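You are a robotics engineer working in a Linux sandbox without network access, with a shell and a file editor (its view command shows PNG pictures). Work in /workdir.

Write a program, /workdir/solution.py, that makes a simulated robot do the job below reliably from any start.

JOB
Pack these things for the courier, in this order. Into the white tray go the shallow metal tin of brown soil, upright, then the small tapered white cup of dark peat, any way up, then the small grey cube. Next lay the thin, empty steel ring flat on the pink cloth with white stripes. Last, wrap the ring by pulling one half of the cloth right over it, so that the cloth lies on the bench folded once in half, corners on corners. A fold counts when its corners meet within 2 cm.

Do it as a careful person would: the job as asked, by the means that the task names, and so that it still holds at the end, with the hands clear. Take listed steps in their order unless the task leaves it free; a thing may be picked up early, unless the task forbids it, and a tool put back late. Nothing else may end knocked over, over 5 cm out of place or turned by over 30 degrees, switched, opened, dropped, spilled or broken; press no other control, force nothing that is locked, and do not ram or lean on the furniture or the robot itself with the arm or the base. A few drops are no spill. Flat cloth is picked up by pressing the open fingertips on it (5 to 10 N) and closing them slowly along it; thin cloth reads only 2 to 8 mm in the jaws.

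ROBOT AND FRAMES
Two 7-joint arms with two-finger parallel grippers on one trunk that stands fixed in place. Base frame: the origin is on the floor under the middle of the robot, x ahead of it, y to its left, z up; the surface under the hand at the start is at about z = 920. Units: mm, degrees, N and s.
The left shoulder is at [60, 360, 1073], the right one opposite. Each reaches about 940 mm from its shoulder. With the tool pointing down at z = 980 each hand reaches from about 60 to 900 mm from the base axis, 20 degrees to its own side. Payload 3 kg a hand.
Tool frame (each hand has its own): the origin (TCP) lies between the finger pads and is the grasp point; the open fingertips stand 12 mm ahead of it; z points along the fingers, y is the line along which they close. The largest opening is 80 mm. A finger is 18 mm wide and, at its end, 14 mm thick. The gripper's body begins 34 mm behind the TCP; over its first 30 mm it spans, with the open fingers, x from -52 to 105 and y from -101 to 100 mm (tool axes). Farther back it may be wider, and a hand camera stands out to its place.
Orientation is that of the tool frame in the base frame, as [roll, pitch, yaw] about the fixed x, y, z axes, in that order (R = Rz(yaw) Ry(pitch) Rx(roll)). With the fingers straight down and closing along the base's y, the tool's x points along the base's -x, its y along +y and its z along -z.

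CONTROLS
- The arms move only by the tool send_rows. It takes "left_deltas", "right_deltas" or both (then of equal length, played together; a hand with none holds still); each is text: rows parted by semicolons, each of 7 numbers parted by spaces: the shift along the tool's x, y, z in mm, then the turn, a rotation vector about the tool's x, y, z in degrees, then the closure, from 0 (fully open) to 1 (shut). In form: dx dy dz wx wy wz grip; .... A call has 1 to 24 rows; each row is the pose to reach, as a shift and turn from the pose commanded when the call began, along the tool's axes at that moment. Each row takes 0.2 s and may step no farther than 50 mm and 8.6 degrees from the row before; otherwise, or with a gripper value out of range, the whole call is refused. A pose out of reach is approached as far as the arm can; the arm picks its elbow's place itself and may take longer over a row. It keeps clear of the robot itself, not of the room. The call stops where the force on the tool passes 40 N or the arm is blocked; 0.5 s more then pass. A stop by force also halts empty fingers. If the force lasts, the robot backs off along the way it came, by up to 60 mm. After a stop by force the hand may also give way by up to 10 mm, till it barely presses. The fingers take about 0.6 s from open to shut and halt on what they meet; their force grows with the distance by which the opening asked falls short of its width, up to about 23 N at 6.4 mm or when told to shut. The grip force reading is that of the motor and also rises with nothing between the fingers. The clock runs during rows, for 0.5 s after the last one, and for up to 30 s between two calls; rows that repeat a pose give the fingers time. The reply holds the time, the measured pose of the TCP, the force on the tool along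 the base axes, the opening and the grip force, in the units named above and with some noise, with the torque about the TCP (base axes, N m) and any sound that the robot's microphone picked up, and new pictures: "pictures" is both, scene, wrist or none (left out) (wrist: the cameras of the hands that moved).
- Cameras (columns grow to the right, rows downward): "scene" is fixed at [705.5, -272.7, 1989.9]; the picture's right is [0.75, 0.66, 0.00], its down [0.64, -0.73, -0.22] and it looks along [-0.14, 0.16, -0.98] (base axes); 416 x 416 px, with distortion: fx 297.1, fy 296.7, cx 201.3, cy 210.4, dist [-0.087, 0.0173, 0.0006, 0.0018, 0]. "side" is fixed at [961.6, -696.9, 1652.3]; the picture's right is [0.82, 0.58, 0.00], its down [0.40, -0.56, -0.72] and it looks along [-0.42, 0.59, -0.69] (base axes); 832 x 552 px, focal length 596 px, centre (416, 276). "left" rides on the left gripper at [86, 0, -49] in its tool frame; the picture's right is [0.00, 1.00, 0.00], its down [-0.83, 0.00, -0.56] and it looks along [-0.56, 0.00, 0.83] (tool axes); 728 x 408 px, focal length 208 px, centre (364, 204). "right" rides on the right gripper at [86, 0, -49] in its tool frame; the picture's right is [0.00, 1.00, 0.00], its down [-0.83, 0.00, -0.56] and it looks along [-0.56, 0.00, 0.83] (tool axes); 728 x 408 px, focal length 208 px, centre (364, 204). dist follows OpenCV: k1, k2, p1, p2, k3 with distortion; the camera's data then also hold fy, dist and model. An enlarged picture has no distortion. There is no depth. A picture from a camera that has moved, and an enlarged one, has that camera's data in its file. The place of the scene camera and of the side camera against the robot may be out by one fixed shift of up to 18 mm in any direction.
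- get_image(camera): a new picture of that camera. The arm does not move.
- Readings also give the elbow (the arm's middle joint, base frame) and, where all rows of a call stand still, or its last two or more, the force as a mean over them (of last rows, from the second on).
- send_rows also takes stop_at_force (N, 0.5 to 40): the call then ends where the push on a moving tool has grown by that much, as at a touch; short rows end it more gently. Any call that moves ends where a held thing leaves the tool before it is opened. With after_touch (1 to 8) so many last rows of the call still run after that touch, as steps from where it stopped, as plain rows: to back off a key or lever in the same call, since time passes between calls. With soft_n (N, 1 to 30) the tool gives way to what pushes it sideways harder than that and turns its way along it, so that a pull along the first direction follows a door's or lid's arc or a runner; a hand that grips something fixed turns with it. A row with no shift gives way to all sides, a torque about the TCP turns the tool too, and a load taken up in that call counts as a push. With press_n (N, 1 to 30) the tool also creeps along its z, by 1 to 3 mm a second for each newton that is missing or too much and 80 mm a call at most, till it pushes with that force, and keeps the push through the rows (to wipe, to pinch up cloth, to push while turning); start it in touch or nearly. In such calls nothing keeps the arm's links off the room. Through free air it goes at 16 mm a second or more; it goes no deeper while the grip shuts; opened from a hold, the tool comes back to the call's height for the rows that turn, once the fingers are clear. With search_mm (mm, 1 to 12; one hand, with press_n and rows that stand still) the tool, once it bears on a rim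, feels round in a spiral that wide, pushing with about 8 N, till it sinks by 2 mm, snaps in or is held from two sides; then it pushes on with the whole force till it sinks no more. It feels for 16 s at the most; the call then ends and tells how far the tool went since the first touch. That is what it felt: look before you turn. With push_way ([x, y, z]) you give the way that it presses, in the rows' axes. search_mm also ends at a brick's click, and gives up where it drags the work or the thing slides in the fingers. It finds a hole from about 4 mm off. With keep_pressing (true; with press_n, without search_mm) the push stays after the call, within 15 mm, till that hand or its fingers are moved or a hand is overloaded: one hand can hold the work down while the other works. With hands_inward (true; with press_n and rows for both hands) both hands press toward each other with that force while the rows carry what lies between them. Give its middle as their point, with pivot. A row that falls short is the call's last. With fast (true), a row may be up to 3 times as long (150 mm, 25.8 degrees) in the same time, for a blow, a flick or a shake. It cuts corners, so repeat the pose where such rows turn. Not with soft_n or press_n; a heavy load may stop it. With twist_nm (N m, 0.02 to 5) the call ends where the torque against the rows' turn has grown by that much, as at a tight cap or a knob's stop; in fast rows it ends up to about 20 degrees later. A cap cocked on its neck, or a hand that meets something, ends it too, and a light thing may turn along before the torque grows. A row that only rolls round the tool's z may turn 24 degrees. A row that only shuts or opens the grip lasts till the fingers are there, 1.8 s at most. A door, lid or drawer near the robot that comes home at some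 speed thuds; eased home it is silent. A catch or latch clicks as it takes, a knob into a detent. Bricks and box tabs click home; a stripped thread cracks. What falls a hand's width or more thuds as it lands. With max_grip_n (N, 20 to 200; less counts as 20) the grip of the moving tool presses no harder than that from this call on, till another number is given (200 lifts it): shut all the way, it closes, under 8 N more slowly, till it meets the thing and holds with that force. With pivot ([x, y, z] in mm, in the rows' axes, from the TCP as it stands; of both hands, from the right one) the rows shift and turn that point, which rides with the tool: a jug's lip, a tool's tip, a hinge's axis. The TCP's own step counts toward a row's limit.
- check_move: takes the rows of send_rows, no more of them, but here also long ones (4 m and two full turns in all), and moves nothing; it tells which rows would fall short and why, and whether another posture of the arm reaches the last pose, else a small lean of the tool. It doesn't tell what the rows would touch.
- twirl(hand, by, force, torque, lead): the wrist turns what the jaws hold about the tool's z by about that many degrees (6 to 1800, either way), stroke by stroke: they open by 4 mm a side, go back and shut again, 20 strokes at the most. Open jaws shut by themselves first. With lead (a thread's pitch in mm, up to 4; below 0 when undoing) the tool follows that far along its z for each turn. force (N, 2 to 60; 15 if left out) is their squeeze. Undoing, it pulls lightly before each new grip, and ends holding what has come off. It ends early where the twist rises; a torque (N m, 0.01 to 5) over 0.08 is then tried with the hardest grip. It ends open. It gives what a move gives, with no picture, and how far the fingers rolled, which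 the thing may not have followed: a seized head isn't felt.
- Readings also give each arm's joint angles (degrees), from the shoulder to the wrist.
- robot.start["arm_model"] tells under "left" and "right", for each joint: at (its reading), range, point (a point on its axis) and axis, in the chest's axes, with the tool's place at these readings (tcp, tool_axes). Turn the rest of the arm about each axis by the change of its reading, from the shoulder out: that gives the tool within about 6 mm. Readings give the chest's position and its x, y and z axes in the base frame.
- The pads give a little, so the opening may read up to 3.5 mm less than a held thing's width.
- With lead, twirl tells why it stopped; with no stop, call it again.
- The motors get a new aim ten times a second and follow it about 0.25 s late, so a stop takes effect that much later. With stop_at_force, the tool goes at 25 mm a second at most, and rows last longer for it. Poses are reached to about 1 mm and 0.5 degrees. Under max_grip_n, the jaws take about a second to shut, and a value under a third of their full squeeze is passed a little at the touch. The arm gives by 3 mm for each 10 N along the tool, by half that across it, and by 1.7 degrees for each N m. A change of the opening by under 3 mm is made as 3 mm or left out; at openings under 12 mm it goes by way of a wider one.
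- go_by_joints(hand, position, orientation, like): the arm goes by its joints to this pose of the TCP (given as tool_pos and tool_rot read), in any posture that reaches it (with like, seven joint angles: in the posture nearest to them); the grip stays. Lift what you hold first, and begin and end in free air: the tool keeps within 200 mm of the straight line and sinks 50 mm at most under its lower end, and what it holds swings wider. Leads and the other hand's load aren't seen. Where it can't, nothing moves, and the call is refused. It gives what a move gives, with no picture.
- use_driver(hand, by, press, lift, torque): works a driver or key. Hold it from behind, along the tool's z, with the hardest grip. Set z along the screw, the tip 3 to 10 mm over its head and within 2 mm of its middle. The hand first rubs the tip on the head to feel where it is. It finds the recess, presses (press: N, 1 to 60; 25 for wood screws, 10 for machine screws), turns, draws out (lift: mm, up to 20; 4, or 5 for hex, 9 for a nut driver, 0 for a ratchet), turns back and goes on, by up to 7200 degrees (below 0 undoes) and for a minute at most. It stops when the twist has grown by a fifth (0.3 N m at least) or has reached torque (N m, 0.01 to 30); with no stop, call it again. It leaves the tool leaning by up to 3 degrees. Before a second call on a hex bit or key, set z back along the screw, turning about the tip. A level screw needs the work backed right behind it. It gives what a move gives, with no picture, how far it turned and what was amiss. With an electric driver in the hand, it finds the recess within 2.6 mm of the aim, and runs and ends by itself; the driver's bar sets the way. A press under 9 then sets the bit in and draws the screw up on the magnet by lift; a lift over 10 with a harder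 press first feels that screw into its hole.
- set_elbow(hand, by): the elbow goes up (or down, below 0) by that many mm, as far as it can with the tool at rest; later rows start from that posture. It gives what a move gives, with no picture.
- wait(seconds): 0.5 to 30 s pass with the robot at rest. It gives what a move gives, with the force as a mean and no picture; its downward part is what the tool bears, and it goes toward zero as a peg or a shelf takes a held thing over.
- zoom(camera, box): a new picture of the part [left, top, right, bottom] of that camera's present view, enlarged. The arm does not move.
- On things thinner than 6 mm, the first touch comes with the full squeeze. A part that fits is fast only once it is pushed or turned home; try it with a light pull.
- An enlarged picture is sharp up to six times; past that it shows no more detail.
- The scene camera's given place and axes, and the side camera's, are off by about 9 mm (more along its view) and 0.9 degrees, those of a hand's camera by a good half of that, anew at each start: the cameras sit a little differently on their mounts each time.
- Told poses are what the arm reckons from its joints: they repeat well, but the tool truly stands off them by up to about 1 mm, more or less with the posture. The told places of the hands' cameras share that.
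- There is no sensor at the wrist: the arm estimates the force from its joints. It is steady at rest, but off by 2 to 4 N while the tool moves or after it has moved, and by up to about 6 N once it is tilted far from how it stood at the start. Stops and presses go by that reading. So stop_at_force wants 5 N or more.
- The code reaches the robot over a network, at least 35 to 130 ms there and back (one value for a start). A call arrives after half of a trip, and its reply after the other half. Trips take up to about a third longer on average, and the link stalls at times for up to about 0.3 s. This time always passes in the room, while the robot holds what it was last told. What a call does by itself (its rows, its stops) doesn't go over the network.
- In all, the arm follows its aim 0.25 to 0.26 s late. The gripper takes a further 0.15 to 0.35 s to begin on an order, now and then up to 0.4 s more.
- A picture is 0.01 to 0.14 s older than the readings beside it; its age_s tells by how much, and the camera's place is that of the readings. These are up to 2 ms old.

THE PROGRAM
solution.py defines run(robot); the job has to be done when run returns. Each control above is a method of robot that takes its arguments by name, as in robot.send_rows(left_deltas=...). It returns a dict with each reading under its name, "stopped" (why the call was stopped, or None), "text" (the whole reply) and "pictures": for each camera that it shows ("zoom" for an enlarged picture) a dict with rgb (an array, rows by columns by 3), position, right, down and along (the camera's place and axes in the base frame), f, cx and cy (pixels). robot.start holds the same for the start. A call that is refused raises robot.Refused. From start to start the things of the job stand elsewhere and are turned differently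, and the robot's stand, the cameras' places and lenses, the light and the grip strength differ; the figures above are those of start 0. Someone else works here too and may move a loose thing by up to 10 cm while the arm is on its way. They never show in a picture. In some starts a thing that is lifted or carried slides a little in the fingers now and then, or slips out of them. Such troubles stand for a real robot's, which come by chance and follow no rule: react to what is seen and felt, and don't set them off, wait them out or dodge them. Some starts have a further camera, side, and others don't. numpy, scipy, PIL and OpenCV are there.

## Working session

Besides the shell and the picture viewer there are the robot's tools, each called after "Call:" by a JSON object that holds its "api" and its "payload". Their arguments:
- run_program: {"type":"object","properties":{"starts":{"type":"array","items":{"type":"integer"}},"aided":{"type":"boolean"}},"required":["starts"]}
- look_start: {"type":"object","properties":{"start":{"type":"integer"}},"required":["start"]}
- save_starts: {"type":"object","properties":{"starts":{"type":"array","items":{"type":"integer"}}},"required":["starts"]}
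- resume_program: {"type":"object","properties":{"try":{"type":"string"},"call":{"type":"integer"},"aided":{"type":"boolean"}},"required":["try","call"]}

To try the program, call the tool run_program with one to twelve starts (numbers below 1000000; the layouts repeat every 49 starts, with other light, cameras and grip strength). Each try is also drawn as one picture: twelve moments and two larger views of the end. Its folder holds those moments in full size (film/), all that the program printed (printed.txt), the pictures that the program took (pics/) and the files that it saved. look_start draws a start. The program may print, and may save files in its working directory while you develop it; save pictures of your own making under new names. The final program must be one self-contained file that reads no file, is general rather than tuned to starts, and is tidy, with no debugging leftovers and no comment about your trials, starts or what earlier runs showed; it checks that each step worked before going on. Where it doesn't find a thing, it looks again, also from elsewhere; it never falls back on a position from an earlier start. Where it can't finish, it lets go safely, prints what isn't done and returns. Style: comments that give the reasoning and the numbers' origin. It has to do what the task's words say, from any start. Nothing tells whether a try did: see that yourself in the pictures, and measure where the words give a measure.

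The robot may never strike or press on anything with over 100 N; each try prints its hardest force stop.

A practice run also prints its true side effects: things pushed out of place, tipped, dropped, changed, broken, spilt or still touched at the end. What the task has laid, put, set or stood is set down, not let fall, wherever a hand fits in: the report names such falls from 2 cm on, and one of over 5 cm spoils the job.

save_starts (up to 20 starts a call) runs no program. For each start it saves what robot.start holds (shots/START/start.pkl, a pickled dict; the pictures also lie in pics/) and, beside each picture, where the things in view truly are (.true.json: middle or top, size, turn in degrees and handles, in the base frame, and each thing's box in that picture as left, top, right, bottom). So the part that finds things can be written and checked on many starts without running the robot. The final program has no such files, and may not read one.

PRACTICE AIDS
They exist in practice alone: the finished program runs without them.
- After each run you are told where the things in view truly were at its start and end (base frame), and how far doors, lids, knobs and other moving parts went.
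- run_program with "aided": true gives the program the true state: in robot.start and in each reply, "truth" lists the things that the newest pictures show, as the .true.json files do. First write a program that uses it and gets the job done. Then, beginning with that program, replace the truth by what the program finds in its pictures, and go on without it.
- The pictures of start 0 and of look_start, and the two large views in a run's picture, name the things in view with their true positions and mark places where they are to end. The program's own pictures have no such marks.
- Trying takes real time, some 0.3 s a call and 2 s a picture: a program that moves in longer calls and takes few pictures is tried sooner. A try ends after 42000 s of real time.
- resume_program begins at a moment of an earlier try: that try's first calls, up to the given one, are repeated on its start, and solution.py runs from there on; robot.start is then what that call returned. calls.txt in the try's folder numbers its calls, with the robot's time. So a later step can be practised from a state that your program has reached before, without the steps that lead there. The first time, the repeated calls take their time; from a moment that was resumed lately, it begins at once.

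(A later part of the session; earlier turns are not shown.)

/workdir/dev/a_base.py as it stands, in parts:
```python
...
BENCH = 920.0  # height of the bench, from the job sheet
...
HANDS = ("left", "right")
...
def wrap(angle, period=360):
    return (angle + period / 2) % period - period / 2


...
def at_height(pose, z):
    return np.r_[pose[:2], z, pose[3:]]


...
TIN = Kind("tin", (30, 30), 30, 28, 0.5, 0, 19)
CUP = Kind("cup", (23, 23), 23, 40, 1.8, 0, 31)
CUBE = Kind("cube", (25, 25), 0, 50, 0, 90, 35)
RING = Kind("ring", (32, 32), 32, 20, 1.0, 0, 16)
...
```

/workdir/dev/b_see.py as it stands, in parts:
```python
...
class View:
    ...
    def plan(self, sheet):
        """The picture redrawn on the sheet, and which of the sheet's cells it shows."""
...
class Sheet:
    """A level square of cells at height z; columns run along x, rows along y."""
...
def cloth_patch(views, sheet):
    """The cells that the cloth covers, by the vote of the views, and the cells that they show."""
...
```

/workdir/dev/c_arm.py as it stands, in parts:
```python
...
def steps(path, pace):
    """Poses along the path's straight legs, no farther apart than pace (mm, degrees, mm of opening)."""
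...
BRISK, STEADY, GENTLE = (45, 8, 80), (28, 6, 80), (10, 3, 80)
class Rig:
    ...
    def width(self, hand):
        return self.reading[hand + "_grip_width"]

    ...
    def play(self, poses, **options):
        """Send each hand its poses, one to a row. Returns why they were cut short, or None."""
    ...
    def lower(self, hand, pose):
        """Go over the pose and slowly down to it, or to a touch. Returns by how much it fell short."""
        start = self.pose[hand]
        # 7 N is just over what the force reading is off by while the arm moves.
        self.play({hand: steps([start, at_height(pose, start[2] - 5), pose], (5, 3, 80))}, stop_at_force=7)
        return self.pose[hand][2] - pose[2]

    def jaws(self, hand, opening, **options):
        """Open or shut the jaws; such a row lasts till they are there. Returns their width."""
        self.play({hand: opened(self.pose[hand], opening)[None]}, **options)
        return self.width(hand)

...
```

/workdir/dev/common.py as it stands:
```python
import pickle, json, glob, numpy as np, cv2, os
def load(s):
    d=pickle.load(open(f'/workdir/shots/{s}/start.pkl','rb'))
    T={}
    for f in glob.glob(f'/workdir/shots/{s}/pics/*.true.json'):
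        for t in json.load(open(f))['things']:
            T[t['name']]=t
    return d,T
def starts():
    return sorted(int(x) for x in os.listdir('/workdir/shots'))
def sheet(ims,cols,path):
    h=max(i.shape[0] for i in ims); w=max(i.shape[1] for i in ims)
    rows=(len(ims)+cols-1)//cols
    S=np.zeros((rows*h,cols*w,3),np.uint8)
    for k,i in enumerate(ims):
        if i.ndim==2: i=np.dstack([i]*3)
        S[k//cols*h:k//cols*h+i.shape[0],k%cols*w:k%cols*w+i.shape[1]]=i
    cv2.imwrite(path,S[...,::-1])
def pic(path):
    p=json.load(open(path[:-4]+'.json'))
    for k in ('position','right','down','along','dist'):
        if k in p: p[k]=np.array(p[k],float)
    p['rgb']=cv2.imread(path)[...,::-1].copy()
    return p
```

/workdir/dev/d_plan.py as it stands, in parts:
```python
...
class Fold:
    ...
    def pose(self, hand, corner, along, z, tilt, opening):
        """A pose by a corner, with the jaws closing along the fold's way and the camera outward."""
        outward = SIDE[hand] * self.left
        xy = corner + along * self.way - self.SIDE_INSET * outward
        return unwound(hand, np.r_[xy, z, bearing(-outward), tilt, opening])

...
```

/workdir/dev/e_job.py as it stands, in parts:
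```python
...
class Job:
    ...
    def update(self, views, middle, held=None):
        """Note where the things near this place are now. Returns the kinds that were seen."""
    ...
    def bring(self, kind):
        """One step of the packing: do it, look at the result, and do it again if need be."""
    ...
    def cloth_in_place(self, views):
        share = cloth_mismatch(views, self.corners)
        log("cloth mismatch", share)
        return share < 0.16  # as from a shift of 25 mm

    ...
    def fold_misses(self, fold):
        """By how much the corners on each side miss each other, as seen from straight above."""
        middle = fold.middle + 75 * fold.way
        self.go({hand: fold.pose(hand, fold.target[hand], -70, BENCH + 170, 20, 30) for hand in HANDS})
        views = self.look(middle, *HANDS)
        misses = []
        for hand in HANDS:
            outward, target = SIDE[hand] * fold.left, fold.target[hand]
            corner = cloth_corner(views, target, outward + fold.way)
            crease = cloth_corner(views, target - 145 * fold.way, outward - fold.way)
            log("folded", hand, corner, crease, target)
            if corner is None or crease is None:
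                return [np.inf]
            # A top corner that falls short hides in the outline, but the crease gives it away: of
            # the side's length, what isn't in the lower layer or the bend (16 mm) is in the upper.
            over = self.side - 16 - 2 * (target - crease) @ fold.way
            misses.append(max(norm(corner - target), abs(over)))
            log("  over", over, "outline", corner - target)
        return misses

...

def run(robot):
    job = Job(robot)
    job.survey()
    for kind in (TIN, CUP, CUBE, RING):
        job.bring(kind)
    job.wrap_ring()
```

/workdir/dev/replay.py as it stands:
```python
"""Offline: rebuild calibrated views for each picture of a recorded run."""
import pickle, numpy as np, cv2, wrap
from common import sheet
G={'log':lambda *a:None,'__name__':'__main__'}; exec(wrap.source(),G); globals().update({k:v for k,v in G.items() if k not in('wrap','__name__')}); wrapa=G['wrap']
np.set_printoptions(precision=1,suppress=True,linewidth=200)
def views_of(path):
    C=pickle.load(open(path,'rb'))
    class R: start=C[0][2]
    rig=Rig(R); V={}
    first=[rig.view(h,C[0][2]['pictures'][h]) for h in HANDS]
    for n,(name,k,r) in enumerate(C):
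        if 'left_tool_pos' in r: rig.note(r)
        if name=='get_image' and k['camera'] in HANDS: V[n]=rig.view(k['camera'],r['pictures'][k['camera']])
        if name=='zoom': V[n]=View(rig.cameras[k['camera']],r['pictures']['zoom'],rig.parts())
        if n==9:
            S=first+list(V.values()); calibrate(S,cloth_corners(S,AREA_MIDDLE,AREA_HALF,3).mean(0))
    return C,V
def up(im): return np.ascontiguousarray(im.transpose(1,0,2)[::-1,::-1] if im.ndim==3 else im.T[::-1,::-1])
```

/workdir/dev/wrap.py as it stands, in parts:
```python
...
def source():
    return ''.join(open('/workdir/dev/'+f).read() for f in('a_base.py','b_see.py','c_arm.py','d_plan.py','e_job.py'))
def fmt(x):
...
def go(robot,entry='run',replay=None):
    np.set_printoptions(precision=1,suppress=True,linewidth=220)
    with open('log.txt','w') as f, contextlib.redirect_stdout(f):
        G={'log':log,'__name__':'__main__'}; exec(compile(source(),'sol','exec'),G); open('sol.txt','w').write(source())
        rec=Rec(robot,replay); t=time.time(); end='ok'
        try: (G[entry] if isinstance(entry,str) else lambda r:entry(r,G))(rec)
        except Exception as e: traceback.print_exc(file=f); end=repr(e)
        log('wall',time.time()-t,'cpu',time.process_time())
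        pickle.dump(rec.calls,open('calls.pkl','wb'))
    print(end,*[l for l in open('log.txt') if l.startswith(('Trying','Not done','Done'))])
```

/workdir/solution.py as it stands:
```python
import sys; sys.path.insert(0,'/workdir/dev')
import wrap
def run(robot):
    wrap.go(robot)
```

View /workdir/view/mis.png

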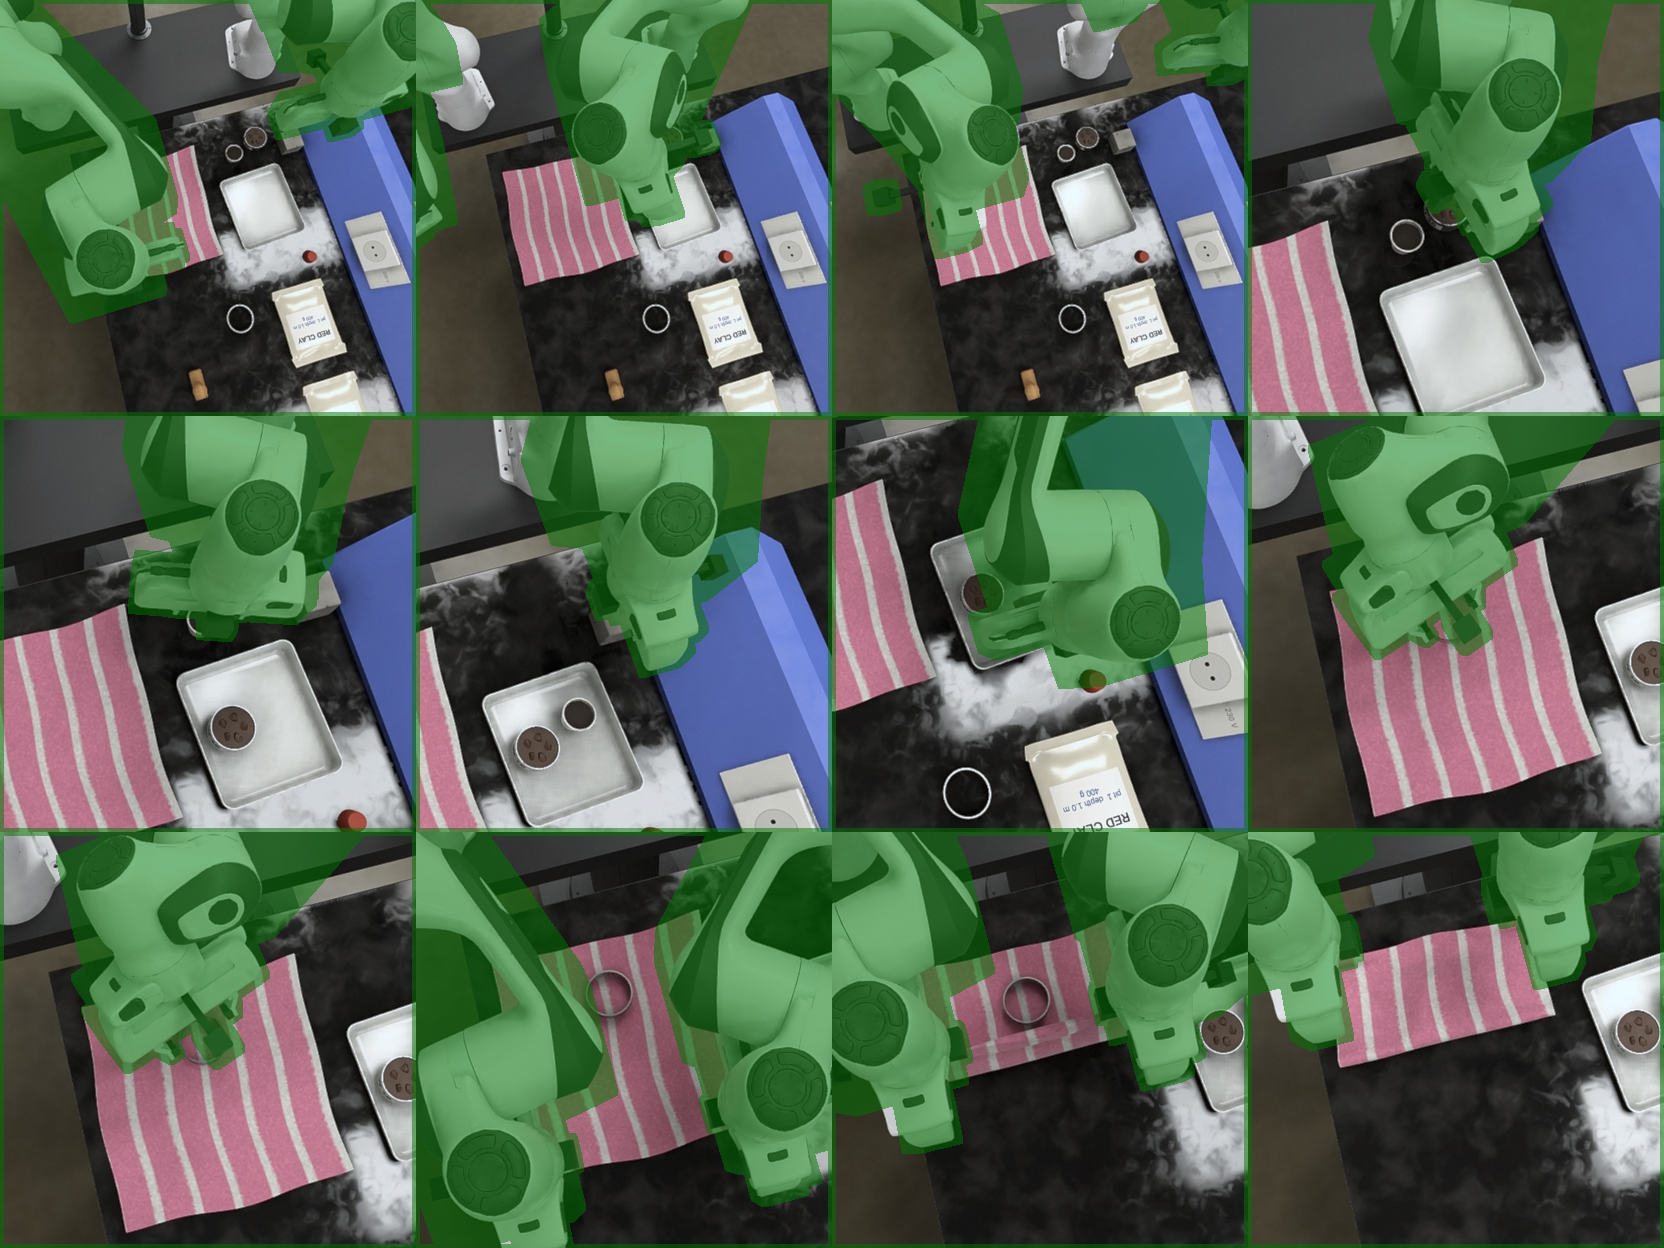

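```bash
cd /workdir/dev; python - <<'E'
s=open('e_job.py').read()
s=s.replace("return share < 0.16  # as from a shift of 25 mm","return share < 0.13  # as from a shift of 20 mm")
s=s.replace("over = self.side - 16 - 2 *","over = self.side - 6 - 2 *").replace("the bend (16 mm)","the bend (6 mm)")
s=s[:s.index("\n\ndef run(robot):")]+'''
    def let_go(self):
        """Set down whatever is still held, open the jaws and raise the hands."""
        rig = self.rig
        for hand in HANDS:
            if rig.pose[hand][5] == 0:
                rig.lower(hand, at_height(rig.pose[hand], BENCH + 18))
                rig.jaws(hand, min(rig.width(hand) + 20, 80))
            if rig.pose[hand][2] < BENCH + 150:
                rig.play({hand: steps([rig.pose[hand], at_height(rig.pose[hand], BENCH + 170)], STEADY)})


def run(robot):
    job = Job(robot)
    todo = [("finding the things", job.survey),
            ("the tin into the tray", lambda: job.bring(TIN)),
            ("the cup into the tray", lambda: job.bring(CUP)),
            ("the cube into the tray", lambda: job.bring(CUBE)),
            ("the ring onto the cloth", lambda: job.bring(RING)),
            ("the fold over the ring", job.wrap_ring)]
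    try:
        while todo:
            todo[0][1]()
            print(f"Done: {todo.pop(0)[0]}.")
    except (Trouble, robot.Refused) as trouble:
        print(f"Not done: {'; '.join(name for name, _ in todo)}. Reason: {trouble}.")
    job.let_go()
'''
open('e_job.py','w').write(s)
E
cat > build.py <<'E'
"""Concatenate the parts, drop the dev log lines, write /workdir/dev/final.py (copy it to solution.py by hand)."""
import re, ast, wrap
src=wrap.source(); lines=src.split('\n'); drop=set()
class V(ast.NodeVisitor):
    def generic_visit(s,n):
        for f in('body','orelse'):
            b=getattr(n,f,None)
            if isinstance(b,list):
                logs=[x for x in b if isinstance(x,ast.Expr) and isinstance(x.value,ast.Call) and getattr(x.value.func,'id','')=='log']
                for x in logs: drop.update(range(x.lineno-1,x.end_lineno))
                if logs and len(logs)==len(b): drop.update(range(n.lineno-1,n.end_lineno))
        super().generic_visit(n)
V().visit(ast.parse(src))
out='\n'.join(l for i,l in enumerate(lines) if i not in drop)
out=re.sub(r'\n{4,}','\n\n\n',out); out=re.sub(r'(?<=[^\n])\n\n(?=(class|def) )','\n\n\n',out)
compile(out,'x','exec'); open('final.py','w').write(out); print(len(out.split('\n')),'lines, longest',max(map(len,out.split('\n'))))
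E
python build.py
# snapshot mechanism: runs use the frozen copy, so that the parts can be edited meanwhile
python - <<'E'
s=open('/workdir/dev/wrap.py').read()
s=s.replace("G={'log':log,'__name__':'__main__'}; exec(compile(source(),'sol','exec'),G); open('sol.txt','w').write(source())","src=open('/workdir/dev/frozen.txt').read(); G={'log':log,'__name__':'__main__'}; exec(compile(src,'sol','exec'),G); open('sol.txt','w').write(src)")
s+="if __name__=='__main__': compile(source(),'x','exec'); open('/workdir/dev/frozen.txt','w').write(source()); print('frozen')\n"
open('/workdir/dev/wrap.py','w').write(s)
E
python wrap.py
```

```text
1380 lines, longest 121
frozen
```

Call:
{"api": "run_program", "payload": {"starts": [0,34,23], "aided": true}}

```text
start 0: the program ran to its end; ended at 128 s after 70 calls; force stops 0; side effects: none; picture: runs/012_start0/film.png
truly, at the start (base frame, mm): wet soil tin middle [763.0, 356.0, 934.0], turned -86.0 degrees; sample tray middle [783.0, 69.0, 935.0], turned 133.0 degrees; peat crucible middle [462.0, 81.0, 940.0], turned 16.0 degrees; test mortar cube middle [701.0, 192.0, 945.0], turned 165.0 degrees; specimen ring middle [659.0, -436.0, 930.0], turned -85.0 degrees; dish cloth middle [523.0, -129.0, 921.0], its own corners [[525.0, 93.0, 921.0], [310.0, -119.0, 921.0], [519.0, -340.0, 921.0], [734.0, -127.0, 921.0]], 100% lying open; island right side top [636.0, -141.0, 920.0], turned -135.0 degrees
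truly, at the end (base frame, mm): wet soil tin middle [750.0, 52.0, 938.0], turned 4.0 degrees; sample tray middle [783.0, 69.0, 935.0], turned 133.0 degrees; peat crucible middle [784.0, 115.0, 944.0], turned -59.0 degrees; test mortar cube middle [827.0, 51.0, 949.0], turned -15.0 degrees; specimen ring middle [570.0, -78.0, 931.0], turned -85.0 degrees; dish cloth middle [523.0, -129.0, 921.0], its own corners [[525.0, 93.0, 921.0], [310.0, -119.0, 921.0], [519.0, -340.0, 921.0], [734.0, -127.0, 921.0]], 100% lying open; island right side top [636.0, -141.0, 920.0], turned -135.0 degrees; rubber bung middle [920.0, -15.0, 934.0], turned -135.0 degrees
ok Done: finding the things.
 Done: the tin into the tray.
 Done: the cup into the tray.
 Done: the cube into the tray.
 Done: the ring onto the cloth.
 Not done: the fold over the ring. Reason: a move was cut short (out of reach).

start 34: the program ran to its end; ended at 86 s after 49 calls; force stops 0; side effects: test mortar tipped; test mortar on the floor; test mortar was dropped, not set down; picture: runs/012_start34/film.png
truly, at the start (base frame, mm): wet soil tin middle [330.0, 265.0, 934.0], turned -75.0 degrees; sample tray middle [535.0, 146.0, 935.0], turned -83.0 degrees; peat crucible middle [322.0, 100.0, 940.0], turned -177.0 degrees; test mortar cube middle [341.0, 503.0, 945.0], turned 84.0 degrees; specimen ring middle [732.0, 19.0, 930.0], turned 86.0 degrees; dish cloth middle [511.0, -121.0, 921.0], its own corners [[355.0, 37.0, 921.0], [353.0, -265.0, 921.0], [657.0, -274.0, 921.0], [659.0, 29.0, 921.0]], 100% lying open; island right side top [600.0, -50.0, 920.0], turned -90.0 degrees; rubber bung middle [713.0, 240.0, 934.0], turned -90.0 degrees; rubber stamp middle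 [930.0, -120.0, 959.0], turned 0.0 degrees
truly, at the end (base frame, mm): wet soil tin middle [502.0, 129.0, 938.0], turned -75.0 degrees; sample tray middle [535.0, 146.0, 935.0], turned -83.0 degrees; peat crucible middle [570.0, 124.0, 944.0], turned -148.0 degrees; test mortar cube middle [242.0, 601.0, 25.0], turned 31.0 degrees; specimen ring middle [732.0, 19.0, 930.0], turned 86.0 degrees; dish cloth middle [511.0, -121.0, 921.0], its own corners [[355.0, 37.0, 921.0], [353.0, -265.0, 921.0], [657.0, -274.0, 921.0], [659.0, 29.0, 921.0]], 100% lying open; island right side top [600.0, -50.0, 920.0], turned -90.0 degrees
ok Done: finding the things.
 Done: the tin into the tray.
 Done: the cup into the tray.
 Trying again: a move was cut short (out of reach).
 Not done: the cube into the tray; the ring onto the cloth; the fold over the ring. Reason: a move was cut short (out of reach).

start 23: the program ran to its end; ended at 139 s after 85 calls; force stops 0; side effects: none; picture: runs/012_start23/film.png
truly, at the start (base frame, mm): wet soil tin middle [418.0, 194.0, 934.0], turned -175.0 degrees; sample tray middle [612.0, 180.0, 935.0], turned -90.0 degrees; peat crucible middle [413.0, 81.0, 940.0], turned -48.0 degrees; test mortar cube middle [385.0, 302.0, 945.0], turned -71.0 degrees; specimen ring middle [875.0, -11.0, 930.0], turned -142.0 degrees; dish cloth middle [561.0, -121.0, 921.0], its own corners [[405.0, 37.0, 921.0], [403.0, -265.0, 921.0], [707.0, -274.0, 921.0], [709.0, 29.0, 921.0]], 100% lying open; island right side top [650.0, -50.0, 920.0], turned -90.0 degrees; rubber bung middle [772.0, 240.0, 934.0], turned -90.0 degrees; rubber stamp middle [980.0, -120.0, 959.0], turned 0.0 degrees
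truly, at the end (base frame, mm): wet soil tin middle [578.0, 167.0, 938.0], turned -145.0 degrees; sample tray middle [612.0, 180.0, 935.0], turned -90.0 degrees; peat crucible middle [643.0, 155.0, 944.0], turned -17.0 degrees; test mortar cube middle [624.0, 228.0, 949.0], turned -177.0 degrees; specimen ring middle [505.0, -117.0, 931.0], turned -148.0 degrees; dish cloth middle [493.0, -120.0, 925.0], its own corners [[420.0, 38.0, 921.0], [415.0, -265.0, 921.0], [418.0, -262.0, 928.0], [429.0, 32.0, 924.0]], 50% lying open; island right side top [650.0, -50.0, 920.0], turned -90.0 degrees; rubber bung middle [772.0, 240.0, 934.0], turned -90.0 degrees
truly, parts that move: core cabinet left drawer slides from 0 (shut) to 360 (open) mm: 0 at the start, 0 to 0 on the way, 0 at the end; core cabinet right drawer slides from 0 (shut) to 360 (open) mm: 0 at the start, 0 to 0 on the way, 0 at the end
ok Done: finding the things.
 Done: the tin into the tray.
 Done: the cup into the tray.
 Done: the cube into the tray.
 Done: the ring onto the cloth.
 Done: the fold over the ring.
```

```bash
cd /workdir; for s in 0 34 23; do cp runs/012_start$s/calls.pkl data/runs/012_$s.pkl; done; tail -32 runs/012_start0/log.txt | cut -c1-420; echo ------; tail -32 runs/012_start34/log.txt | cut -c1-420; echo -----; tail -42 runs/012_start23/log.txt | cut -c1-300
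```

```text
  update tin [750.5  52.7] 0.00 0.66 [0.2 1.3]
  update cup [761.9  56.4] 0.00 0.33 [-22.6 -57.3]
  update cube [828.2  51.1] 75.19 0.56 [ 1.6 -1. ]
Done: the cube into the tray.
approach ring right [ 659.2 -435.7  936.   -10.     0.    80. ]
    #54 t103.5 rows 22 l [ 329.4  478.6 1220.6] F[ 0.  0. -0.] w79.9 g0 r [ 658.6 -435.4  984.8] F[ 0.  3. -2.] w79.9 g0 
  update ring [ 658.7 -435.6] 0.00 0.85 [-0.5  0.1]
    #57 t106.7 rows 11 r [ 659.2 -435.9  935.4] F[-1.  1.  0.] w79.9 g0 
    #58 t108.0 rows 1 r [ 658.6 -436.5  935.5] F[ 0.  0. -0.] w61.4 g18 
width 61.40
    #59 t109.8 rows 6 r [ 658.9 -435.6  981.9] F[ 0.  2. -2.] w61.4 g18 
      TRUTH specimen ring [ 659. -435.  976.] yaw -85.0 tilt 1
put [569.5 -78.4 937.  -10.    0.   74. ]
    #60 t113.8 rows 16 r [568.4 -78.6 981.1] F[ 1.  2. -2.] w61.4 g18 
      TRUTH specimen ring [568. -78. 976.] yaw -85.0 tilt 0
  update tray [781.9  67.3] 132.68 0.49 [-1.4 -0.2]
  update tin [750.6  51.2] 0.00 0.66 [ 0.2 -1.5]
cloth mismatch 0.05
    #63 t117.5 rows 11 r [570.1 -77.9 936.5] F[0. 2. 0.] w61.4 g19 
      TRUTH specimen ring [570. -78. 931.] yaw -85.0 tilt 0
short 0.50
    #64 t118.9 rows 1 r [570.  -77.8 936.6] F[-0.  2. -0.] w74.4 g0 
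    #65 t120.5 rows 5 r [569.8 -78.3 995.2] F[1. 0. 0.] w74.4 g0 
  update tray [781.8  67.2] 132.68 0.51 [-0.1 -0.1]
  update tin [750.6  51.1] 0.00 0.67 [ 0.  -0.1]
  update ring [569.2 -78.4] 0.00 0.77 [-0.2  0. ]
Done: the ring onto the cloth.
    #68 t125.1 rows 17 l [ 337.7  -25.3 1042.3] F[0. 2. 0.] w28.1 g0  left hand out of reach, approached as far as the arm can: row 14 (row 14: the arm would meet the other arm; short by 16.0 mm and 0.0 degrees)
Not done: the fold over the ring. Reason: a move was cut short (out of reach).
    #69 t126.2 rows 2 l [ 337.9  -25.2 1091.5] F[ 1.  1. -1.] w28.1 g0 
    #70 t128.2 rows 4 r [ 569.8  -78.1 1089.9] F[1. 2. 0.] w74.4 g0 
wall 1035.60 cpu 23.54
------
    #33 t59.1 rows 10 l [571.  124.  954.7] F[-1.  1.  1.] w43.2 g32 stopped in row 10 (left hand): the force on the tool changed by as muc
      TRUTH peat crucible [570. 124. 944.] yaw -148.0 tilt 0
short 0.70
    #34 t60.5 rows 1 l [571.  124.  954.7] F[-1.  1.  1.] w56.2 g0 
    #35 t62.3 rows 6 l [ 570.9  124.4 1015.4] F[-1.  0.  0.] w56.2 g0 
  update tray [537.7 148.4] 97.08 0.43 [2.4 2.9]
  update tin [501.2 130. ] 0.00 0.78 [-0.4 -0.3]
  update cup [570.7 124.3] 0.00 0.77 [-0.1 -0.1]
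  update ring [730.   19.2] 0.00 0.83 [-1.1  0.4]
Done: the cup into the tray.
approach cube left [325.9 506.1 955.   -9.4 -20.   70.4]
    #38 check every row is in reach
    #39 t70.7 rows 20 l [ 324.4  505.1 1013.7] F[-2. -1.  1.] w71.3 g0 
  update cube [341.5 503.4] 84.27 0.68 [ 0.8 -0.3]
    #42 t74.3 rows 13 l [327.  506.  954.1] F[-2.  1.  2.] w71.3 g0 
    #43 t76.1 rows 1 l [326.8 505.9 955.3] F[-2.  1.  1.] w50.8 g32 
width 50.80
    #44 t77.9 rows 6 l [ 326.2  506.  1000.2] F[ 0.  1. -2.] w50.0 g30 
      TRUTH test mortar cube [340. 503. 989.] yaw 80.0 tilt 1
put [548.6 205.4 959.  -70.7 -20.   60. ]
    #45 t81.6 rows 13 l [ 292.6  392.4 1034.3] F[-1.  0. -1.] w50.0 g30  left hand out of reach, approached as far as the arm can: row 9 (row 9: the arm would meet the robot's body; short by 6.0 mm and 2.0 degrees)
      TRUTH test mortar cube [ 304.  383. 1024.] yaw 52.0 tilt 1
Trying again: a move was cut short (out of reach).
    #46 t82.6 rows 9 l [ 291.9  394.8 1033.6] F[-1.  1. -1.] w50.0 g30  left hand out of reach, approached as far as the arm can: row 1 (row 1: the arm would meet the robot's body; short by 25.0 mm and 3.0 degrees)
      TRUTH test mortar cube [ 303.  386. 1023.] yaw 52.0 tilt 1
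Not done: the cube into the tray; the ring onto the cloth; the fold over the ring. Reason: a move was cut short (out of reach).
    #47 t83.6 rows 20 l [ 292.   394.8 1033.6] F[-1.  1. -1.] w50.0 g30  left hand out of reach, approached as far as the arm can: row 1 (row 1: the arm would meet the robot's body; short by 5.0 mm and 0.0 degrees)
    #48 t85.0 rows 1 l [ 291.9  394.9 1033.6] F[0. 1. 2.] w70.2 g0  heard: thud, thud
      TRUTH test mortar cube [269. 600.  34.] yaw 63.0 tilt 91
    #49 t86.3 rows 3 l [ 291.5  394.6 1090.3] F[-1. -2.  2.] w70.2 g0 
      TRUTH test mortar cube [242. 601.  25.] yaw 31.0 tilt 90
wall 632.45 cpu 20.26
-----
      TRUTH specimen ring [ 494. -118.  976.] yaw -149.0 tilt 1
cloth mismatch 0.06
    #61 t104.2 rows 11 r [ 492.  -117.3  939.6] F[ 0. -1. -0.] w59.3 g18 
      TRUTH specimen ring [ 494. -117.  931.] yaw -148.0 tilt 0
short 0.30
    #62 t105.5 rows 1 r [ 492.  -117.4  939.5] F[ 0. -1.  0.] w74.3 g0 
    #63 t107.1 rows 5 r [ 493.  -117.5  994.4] F[-1. -0. -2.] w74.3 g0 
  update ring [ 493.8 -117.7] 0.00 0.61 [ 2.  -0.4]
Done: the ring onto the cloth.
    #66 t111.6 rows 17 l [ 691.1    7.9 1008.7] F[1. 0. 1.] w28.1 g0 r [ 688.8 -252.7 1010.7] F[-0.  1. -1.] w27.6 g0 
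source [array([709. ,  27.6]), array([ 714.5, -280.9])] {'left': array([709.1,  26.9]), 'right': array([ 707.2, -272.9])}
cloth mismatch 0.08
fold {'left': (array([690.8,   7.8, 934. , -90.7,   0. ,  28. ]), array([453.3,  10.8, 939. , -90.7,   0. ,  28. ])), 'right': (array([ 696.8, -260.7,  934. ,   89.3,    0. ,   28. ]), array([ 440.7, -257.6,  939. ,   89.3,    0. ,   28. ]))}
    #70 t113.4 rows 4 l [690.9   7.6 938.9] F[0. 0. 0.] w28.1 g0 r [ 696.3 -260.5  937.6] F[ 1.  0. -1.] w27.6 g0 
    #71 t115.0 rows 5 l [691.2   7.9 933.9] F[-1.  2.  6.] w28.3 g0 r [ 696.8 -260.5  933.7] F[-2.  0.  8.] w27.9 g1 
    #72 t119.4 rows 9 l [691.2   7.4 933.9] F[-1.  0.  6.] w2.3 g23 r [ 697.  -260.5  933.9] F[-2.  0.  8.] w2.3 g23 
      TRUTH specimen ring [ 505. -117.  931.] yaw -148.0 tilt 0
      TRUTH dish cloth [ 419.   37.  921.  416. -266.  921.  697. -272.  921.  701.   28.  921.]
widths [2.3, 2.3]
    #73 t121.8 rows 9 l [ 572.3   10.3 1036.7] F[ 2. -1.  0.] w2.3 g23 r [ 569.  -259.  1036.9] F[ 0.  0. -1.] w2.3 g23 
      TRUTH dish cloth [ 417.   37.  921.  416. -266.  921.  569. -270. 1024.  579.   31. 1016.]
widths [2.3, 2.3]
target left [410.2  33. ] [417.3  35.8]
target right [ 407.9 -268.3] [ 416.7 -265.8]
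    #77 t124.8 rows 9 l [460.5  12.5 940.7] F[0. 0. 2.] w2.3 g23 r [ 449.2 -255.2  939.4] F[1. 1. 0.] w2.3 g23 
      TRUTH dish cloth [ 421.   37.  921.  412. -264.  921.  449. -267.  926.  471.   32.  924.]
widths [2.3, 2.3]
    #78 t131.4 rows 4 l [460.1  12.6 940.4] F[0. 0. 0.] w30.2 g0 r [ 449.1 -255.2  939.6] F[0. 1. 0.] w30.2 g0 
      TRUTH dish cloth [ 421.   38.  921.  412. -264.  921.  447. -259.  942.  459.   27.  947.]
    #79 t134.6 rows 13 l [442.5  12.5 939.3] F[1. 0. 1.] w10.3 g0 r [ 430.9 -254.7  938.6] F[ 0. -1. -0.] w10.3 g0 
      TRUTH dish cloth [ 421.   38.  921.  416. -264.  921.  418. -262.  925.  431.   32.  925.]
    #80 t135.8 rows 3 l [442.8  12.3 934.8] F[0. 1. 5.] w10.3 g0 r [ 430.9 -254.9  934.8] F[-0. -2.  4.] w10.3 g0 
      TRUTH dish cloth [ 421.   38.  921.  416. -264.  921.  418. -262.  921.  430.   31.  926.]
    #81 t137.2 rows 4 l [442.1  13.1 977.5] F[ 2.  1. -0.] w10.3 g0 r [ 431.6 -255.1  977.9] F[-0. -0. -1.] w10.3 g0 
      TRUTH dish cloth [ 420.   38.  921.  415. -265.  921.  418. -262.  928.  429.   32.  924.]
    #82 t139.1 rows 6 l [ 486.9   15.  1090.4] F[ 1. -0. -0.] w30.2 g0 r [ 486.5 -246.4 1090.5] F[-0. -0. -2.] w30.2 g0 
folded left [421.4  36.5] [570.7  23.3] [417.3  35.8]
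  over -11.45 outline [4.1 0.8]
folded right [ 416.3 -263.1] [ 563.8 -271. ] [ 416.7 -265.8]
  over 1.41 outline [-0.5  2.7]
Done: the fold over the ring.
wall 1446.91 cpu 23.56
```

View /workdir/runs/012_start34/film.png

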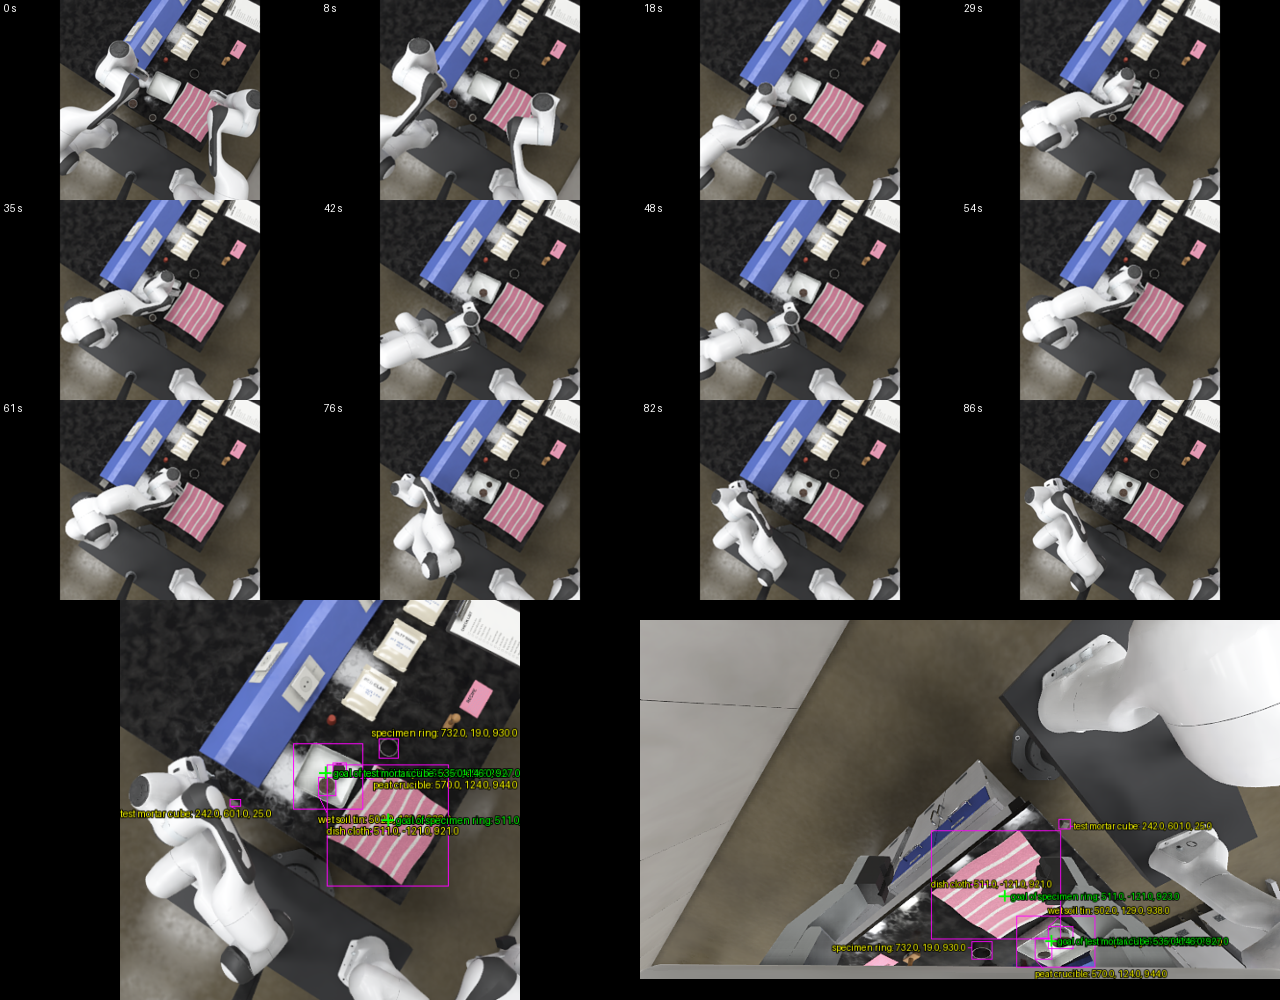

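```bash
cd /workdir/dev; cat > t_mis.py <<'E'
import sys
from replay import *
C,V=views_of(sys.argv[1]); ns=eval(sys.argv[2]); ims=[]
views=[V[n] for n in ns]
for near in eval(sys.argv[3]):
    sh=Sheet(np.array(near,float),80,CLOTH_TOP,0.5)
    for v in views:
        im,shown=v.plan(sh); im=im.copy(); im[~shown]//=3; im[160,150:171]=im[150:171,160]=(0,255,0); ims.append(up(im))
    p,seen=cloth_patch(views,sh); im=np.dstack([(p*150+seen*100).astype(np.uint8)]*3);  im[160,150:171]=im[150:171,160]=(0,255,0); ims.append(up(im))
sheet(ims,len(ns)+1,'/workdir/view/mis.png')
E
python t_mis.py ../data/runs/012_23.pkl [67,68,69] "[(707,-274),(709,29)]"; grep -n "calibrated\|^corners" ../runs/012_*/log.txt
```

```text
../runs/012_start0/log.txt:9:calibrated 0.85 [ 2.6  0.4 -6.7 -0.5 -0.3  0.2] [ 1.8  1.8  3.8 -0.1  0.4  0. ] [-10.4   7.9   2.1   0.1  -1.2  -1.4]
../runs/012_start0/log.txt:10:corners [ 525.4   92.2  311.8 -118.9  519.4 -338.9  734.2 -128.6]
../runs/012_start23/log.txt:9:calibrated 0.87 [ 2.5  2.  -5.4  0.3 -0.3  0.2] [ -5.8   4.2 -11.4   0.2   0.3  -0.6] [-21.7   5.7  -1.    0.1   0.2  -0.6]
../runs/012_start23/log.txt:10:corners [ 406.6   36.7  404.3 -264.7  707.2 -272.9  709.1   26.9]
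../runs/012_start34/log.txt:9:calibrated 0.80 [ 5.   0.1 -4.4  0.1  0.1  0.3] [-1.4  2.9 -3.8  0.1 -0.3 -0. ] [  2.9 -16.2  -7.7   0.5  -0.2  -0.1]
../runs/012_start34/log.txt:10:corners [ 355.8   36.7  353.5 -264.7  655.8 -273.4  658.6   28.4]
```

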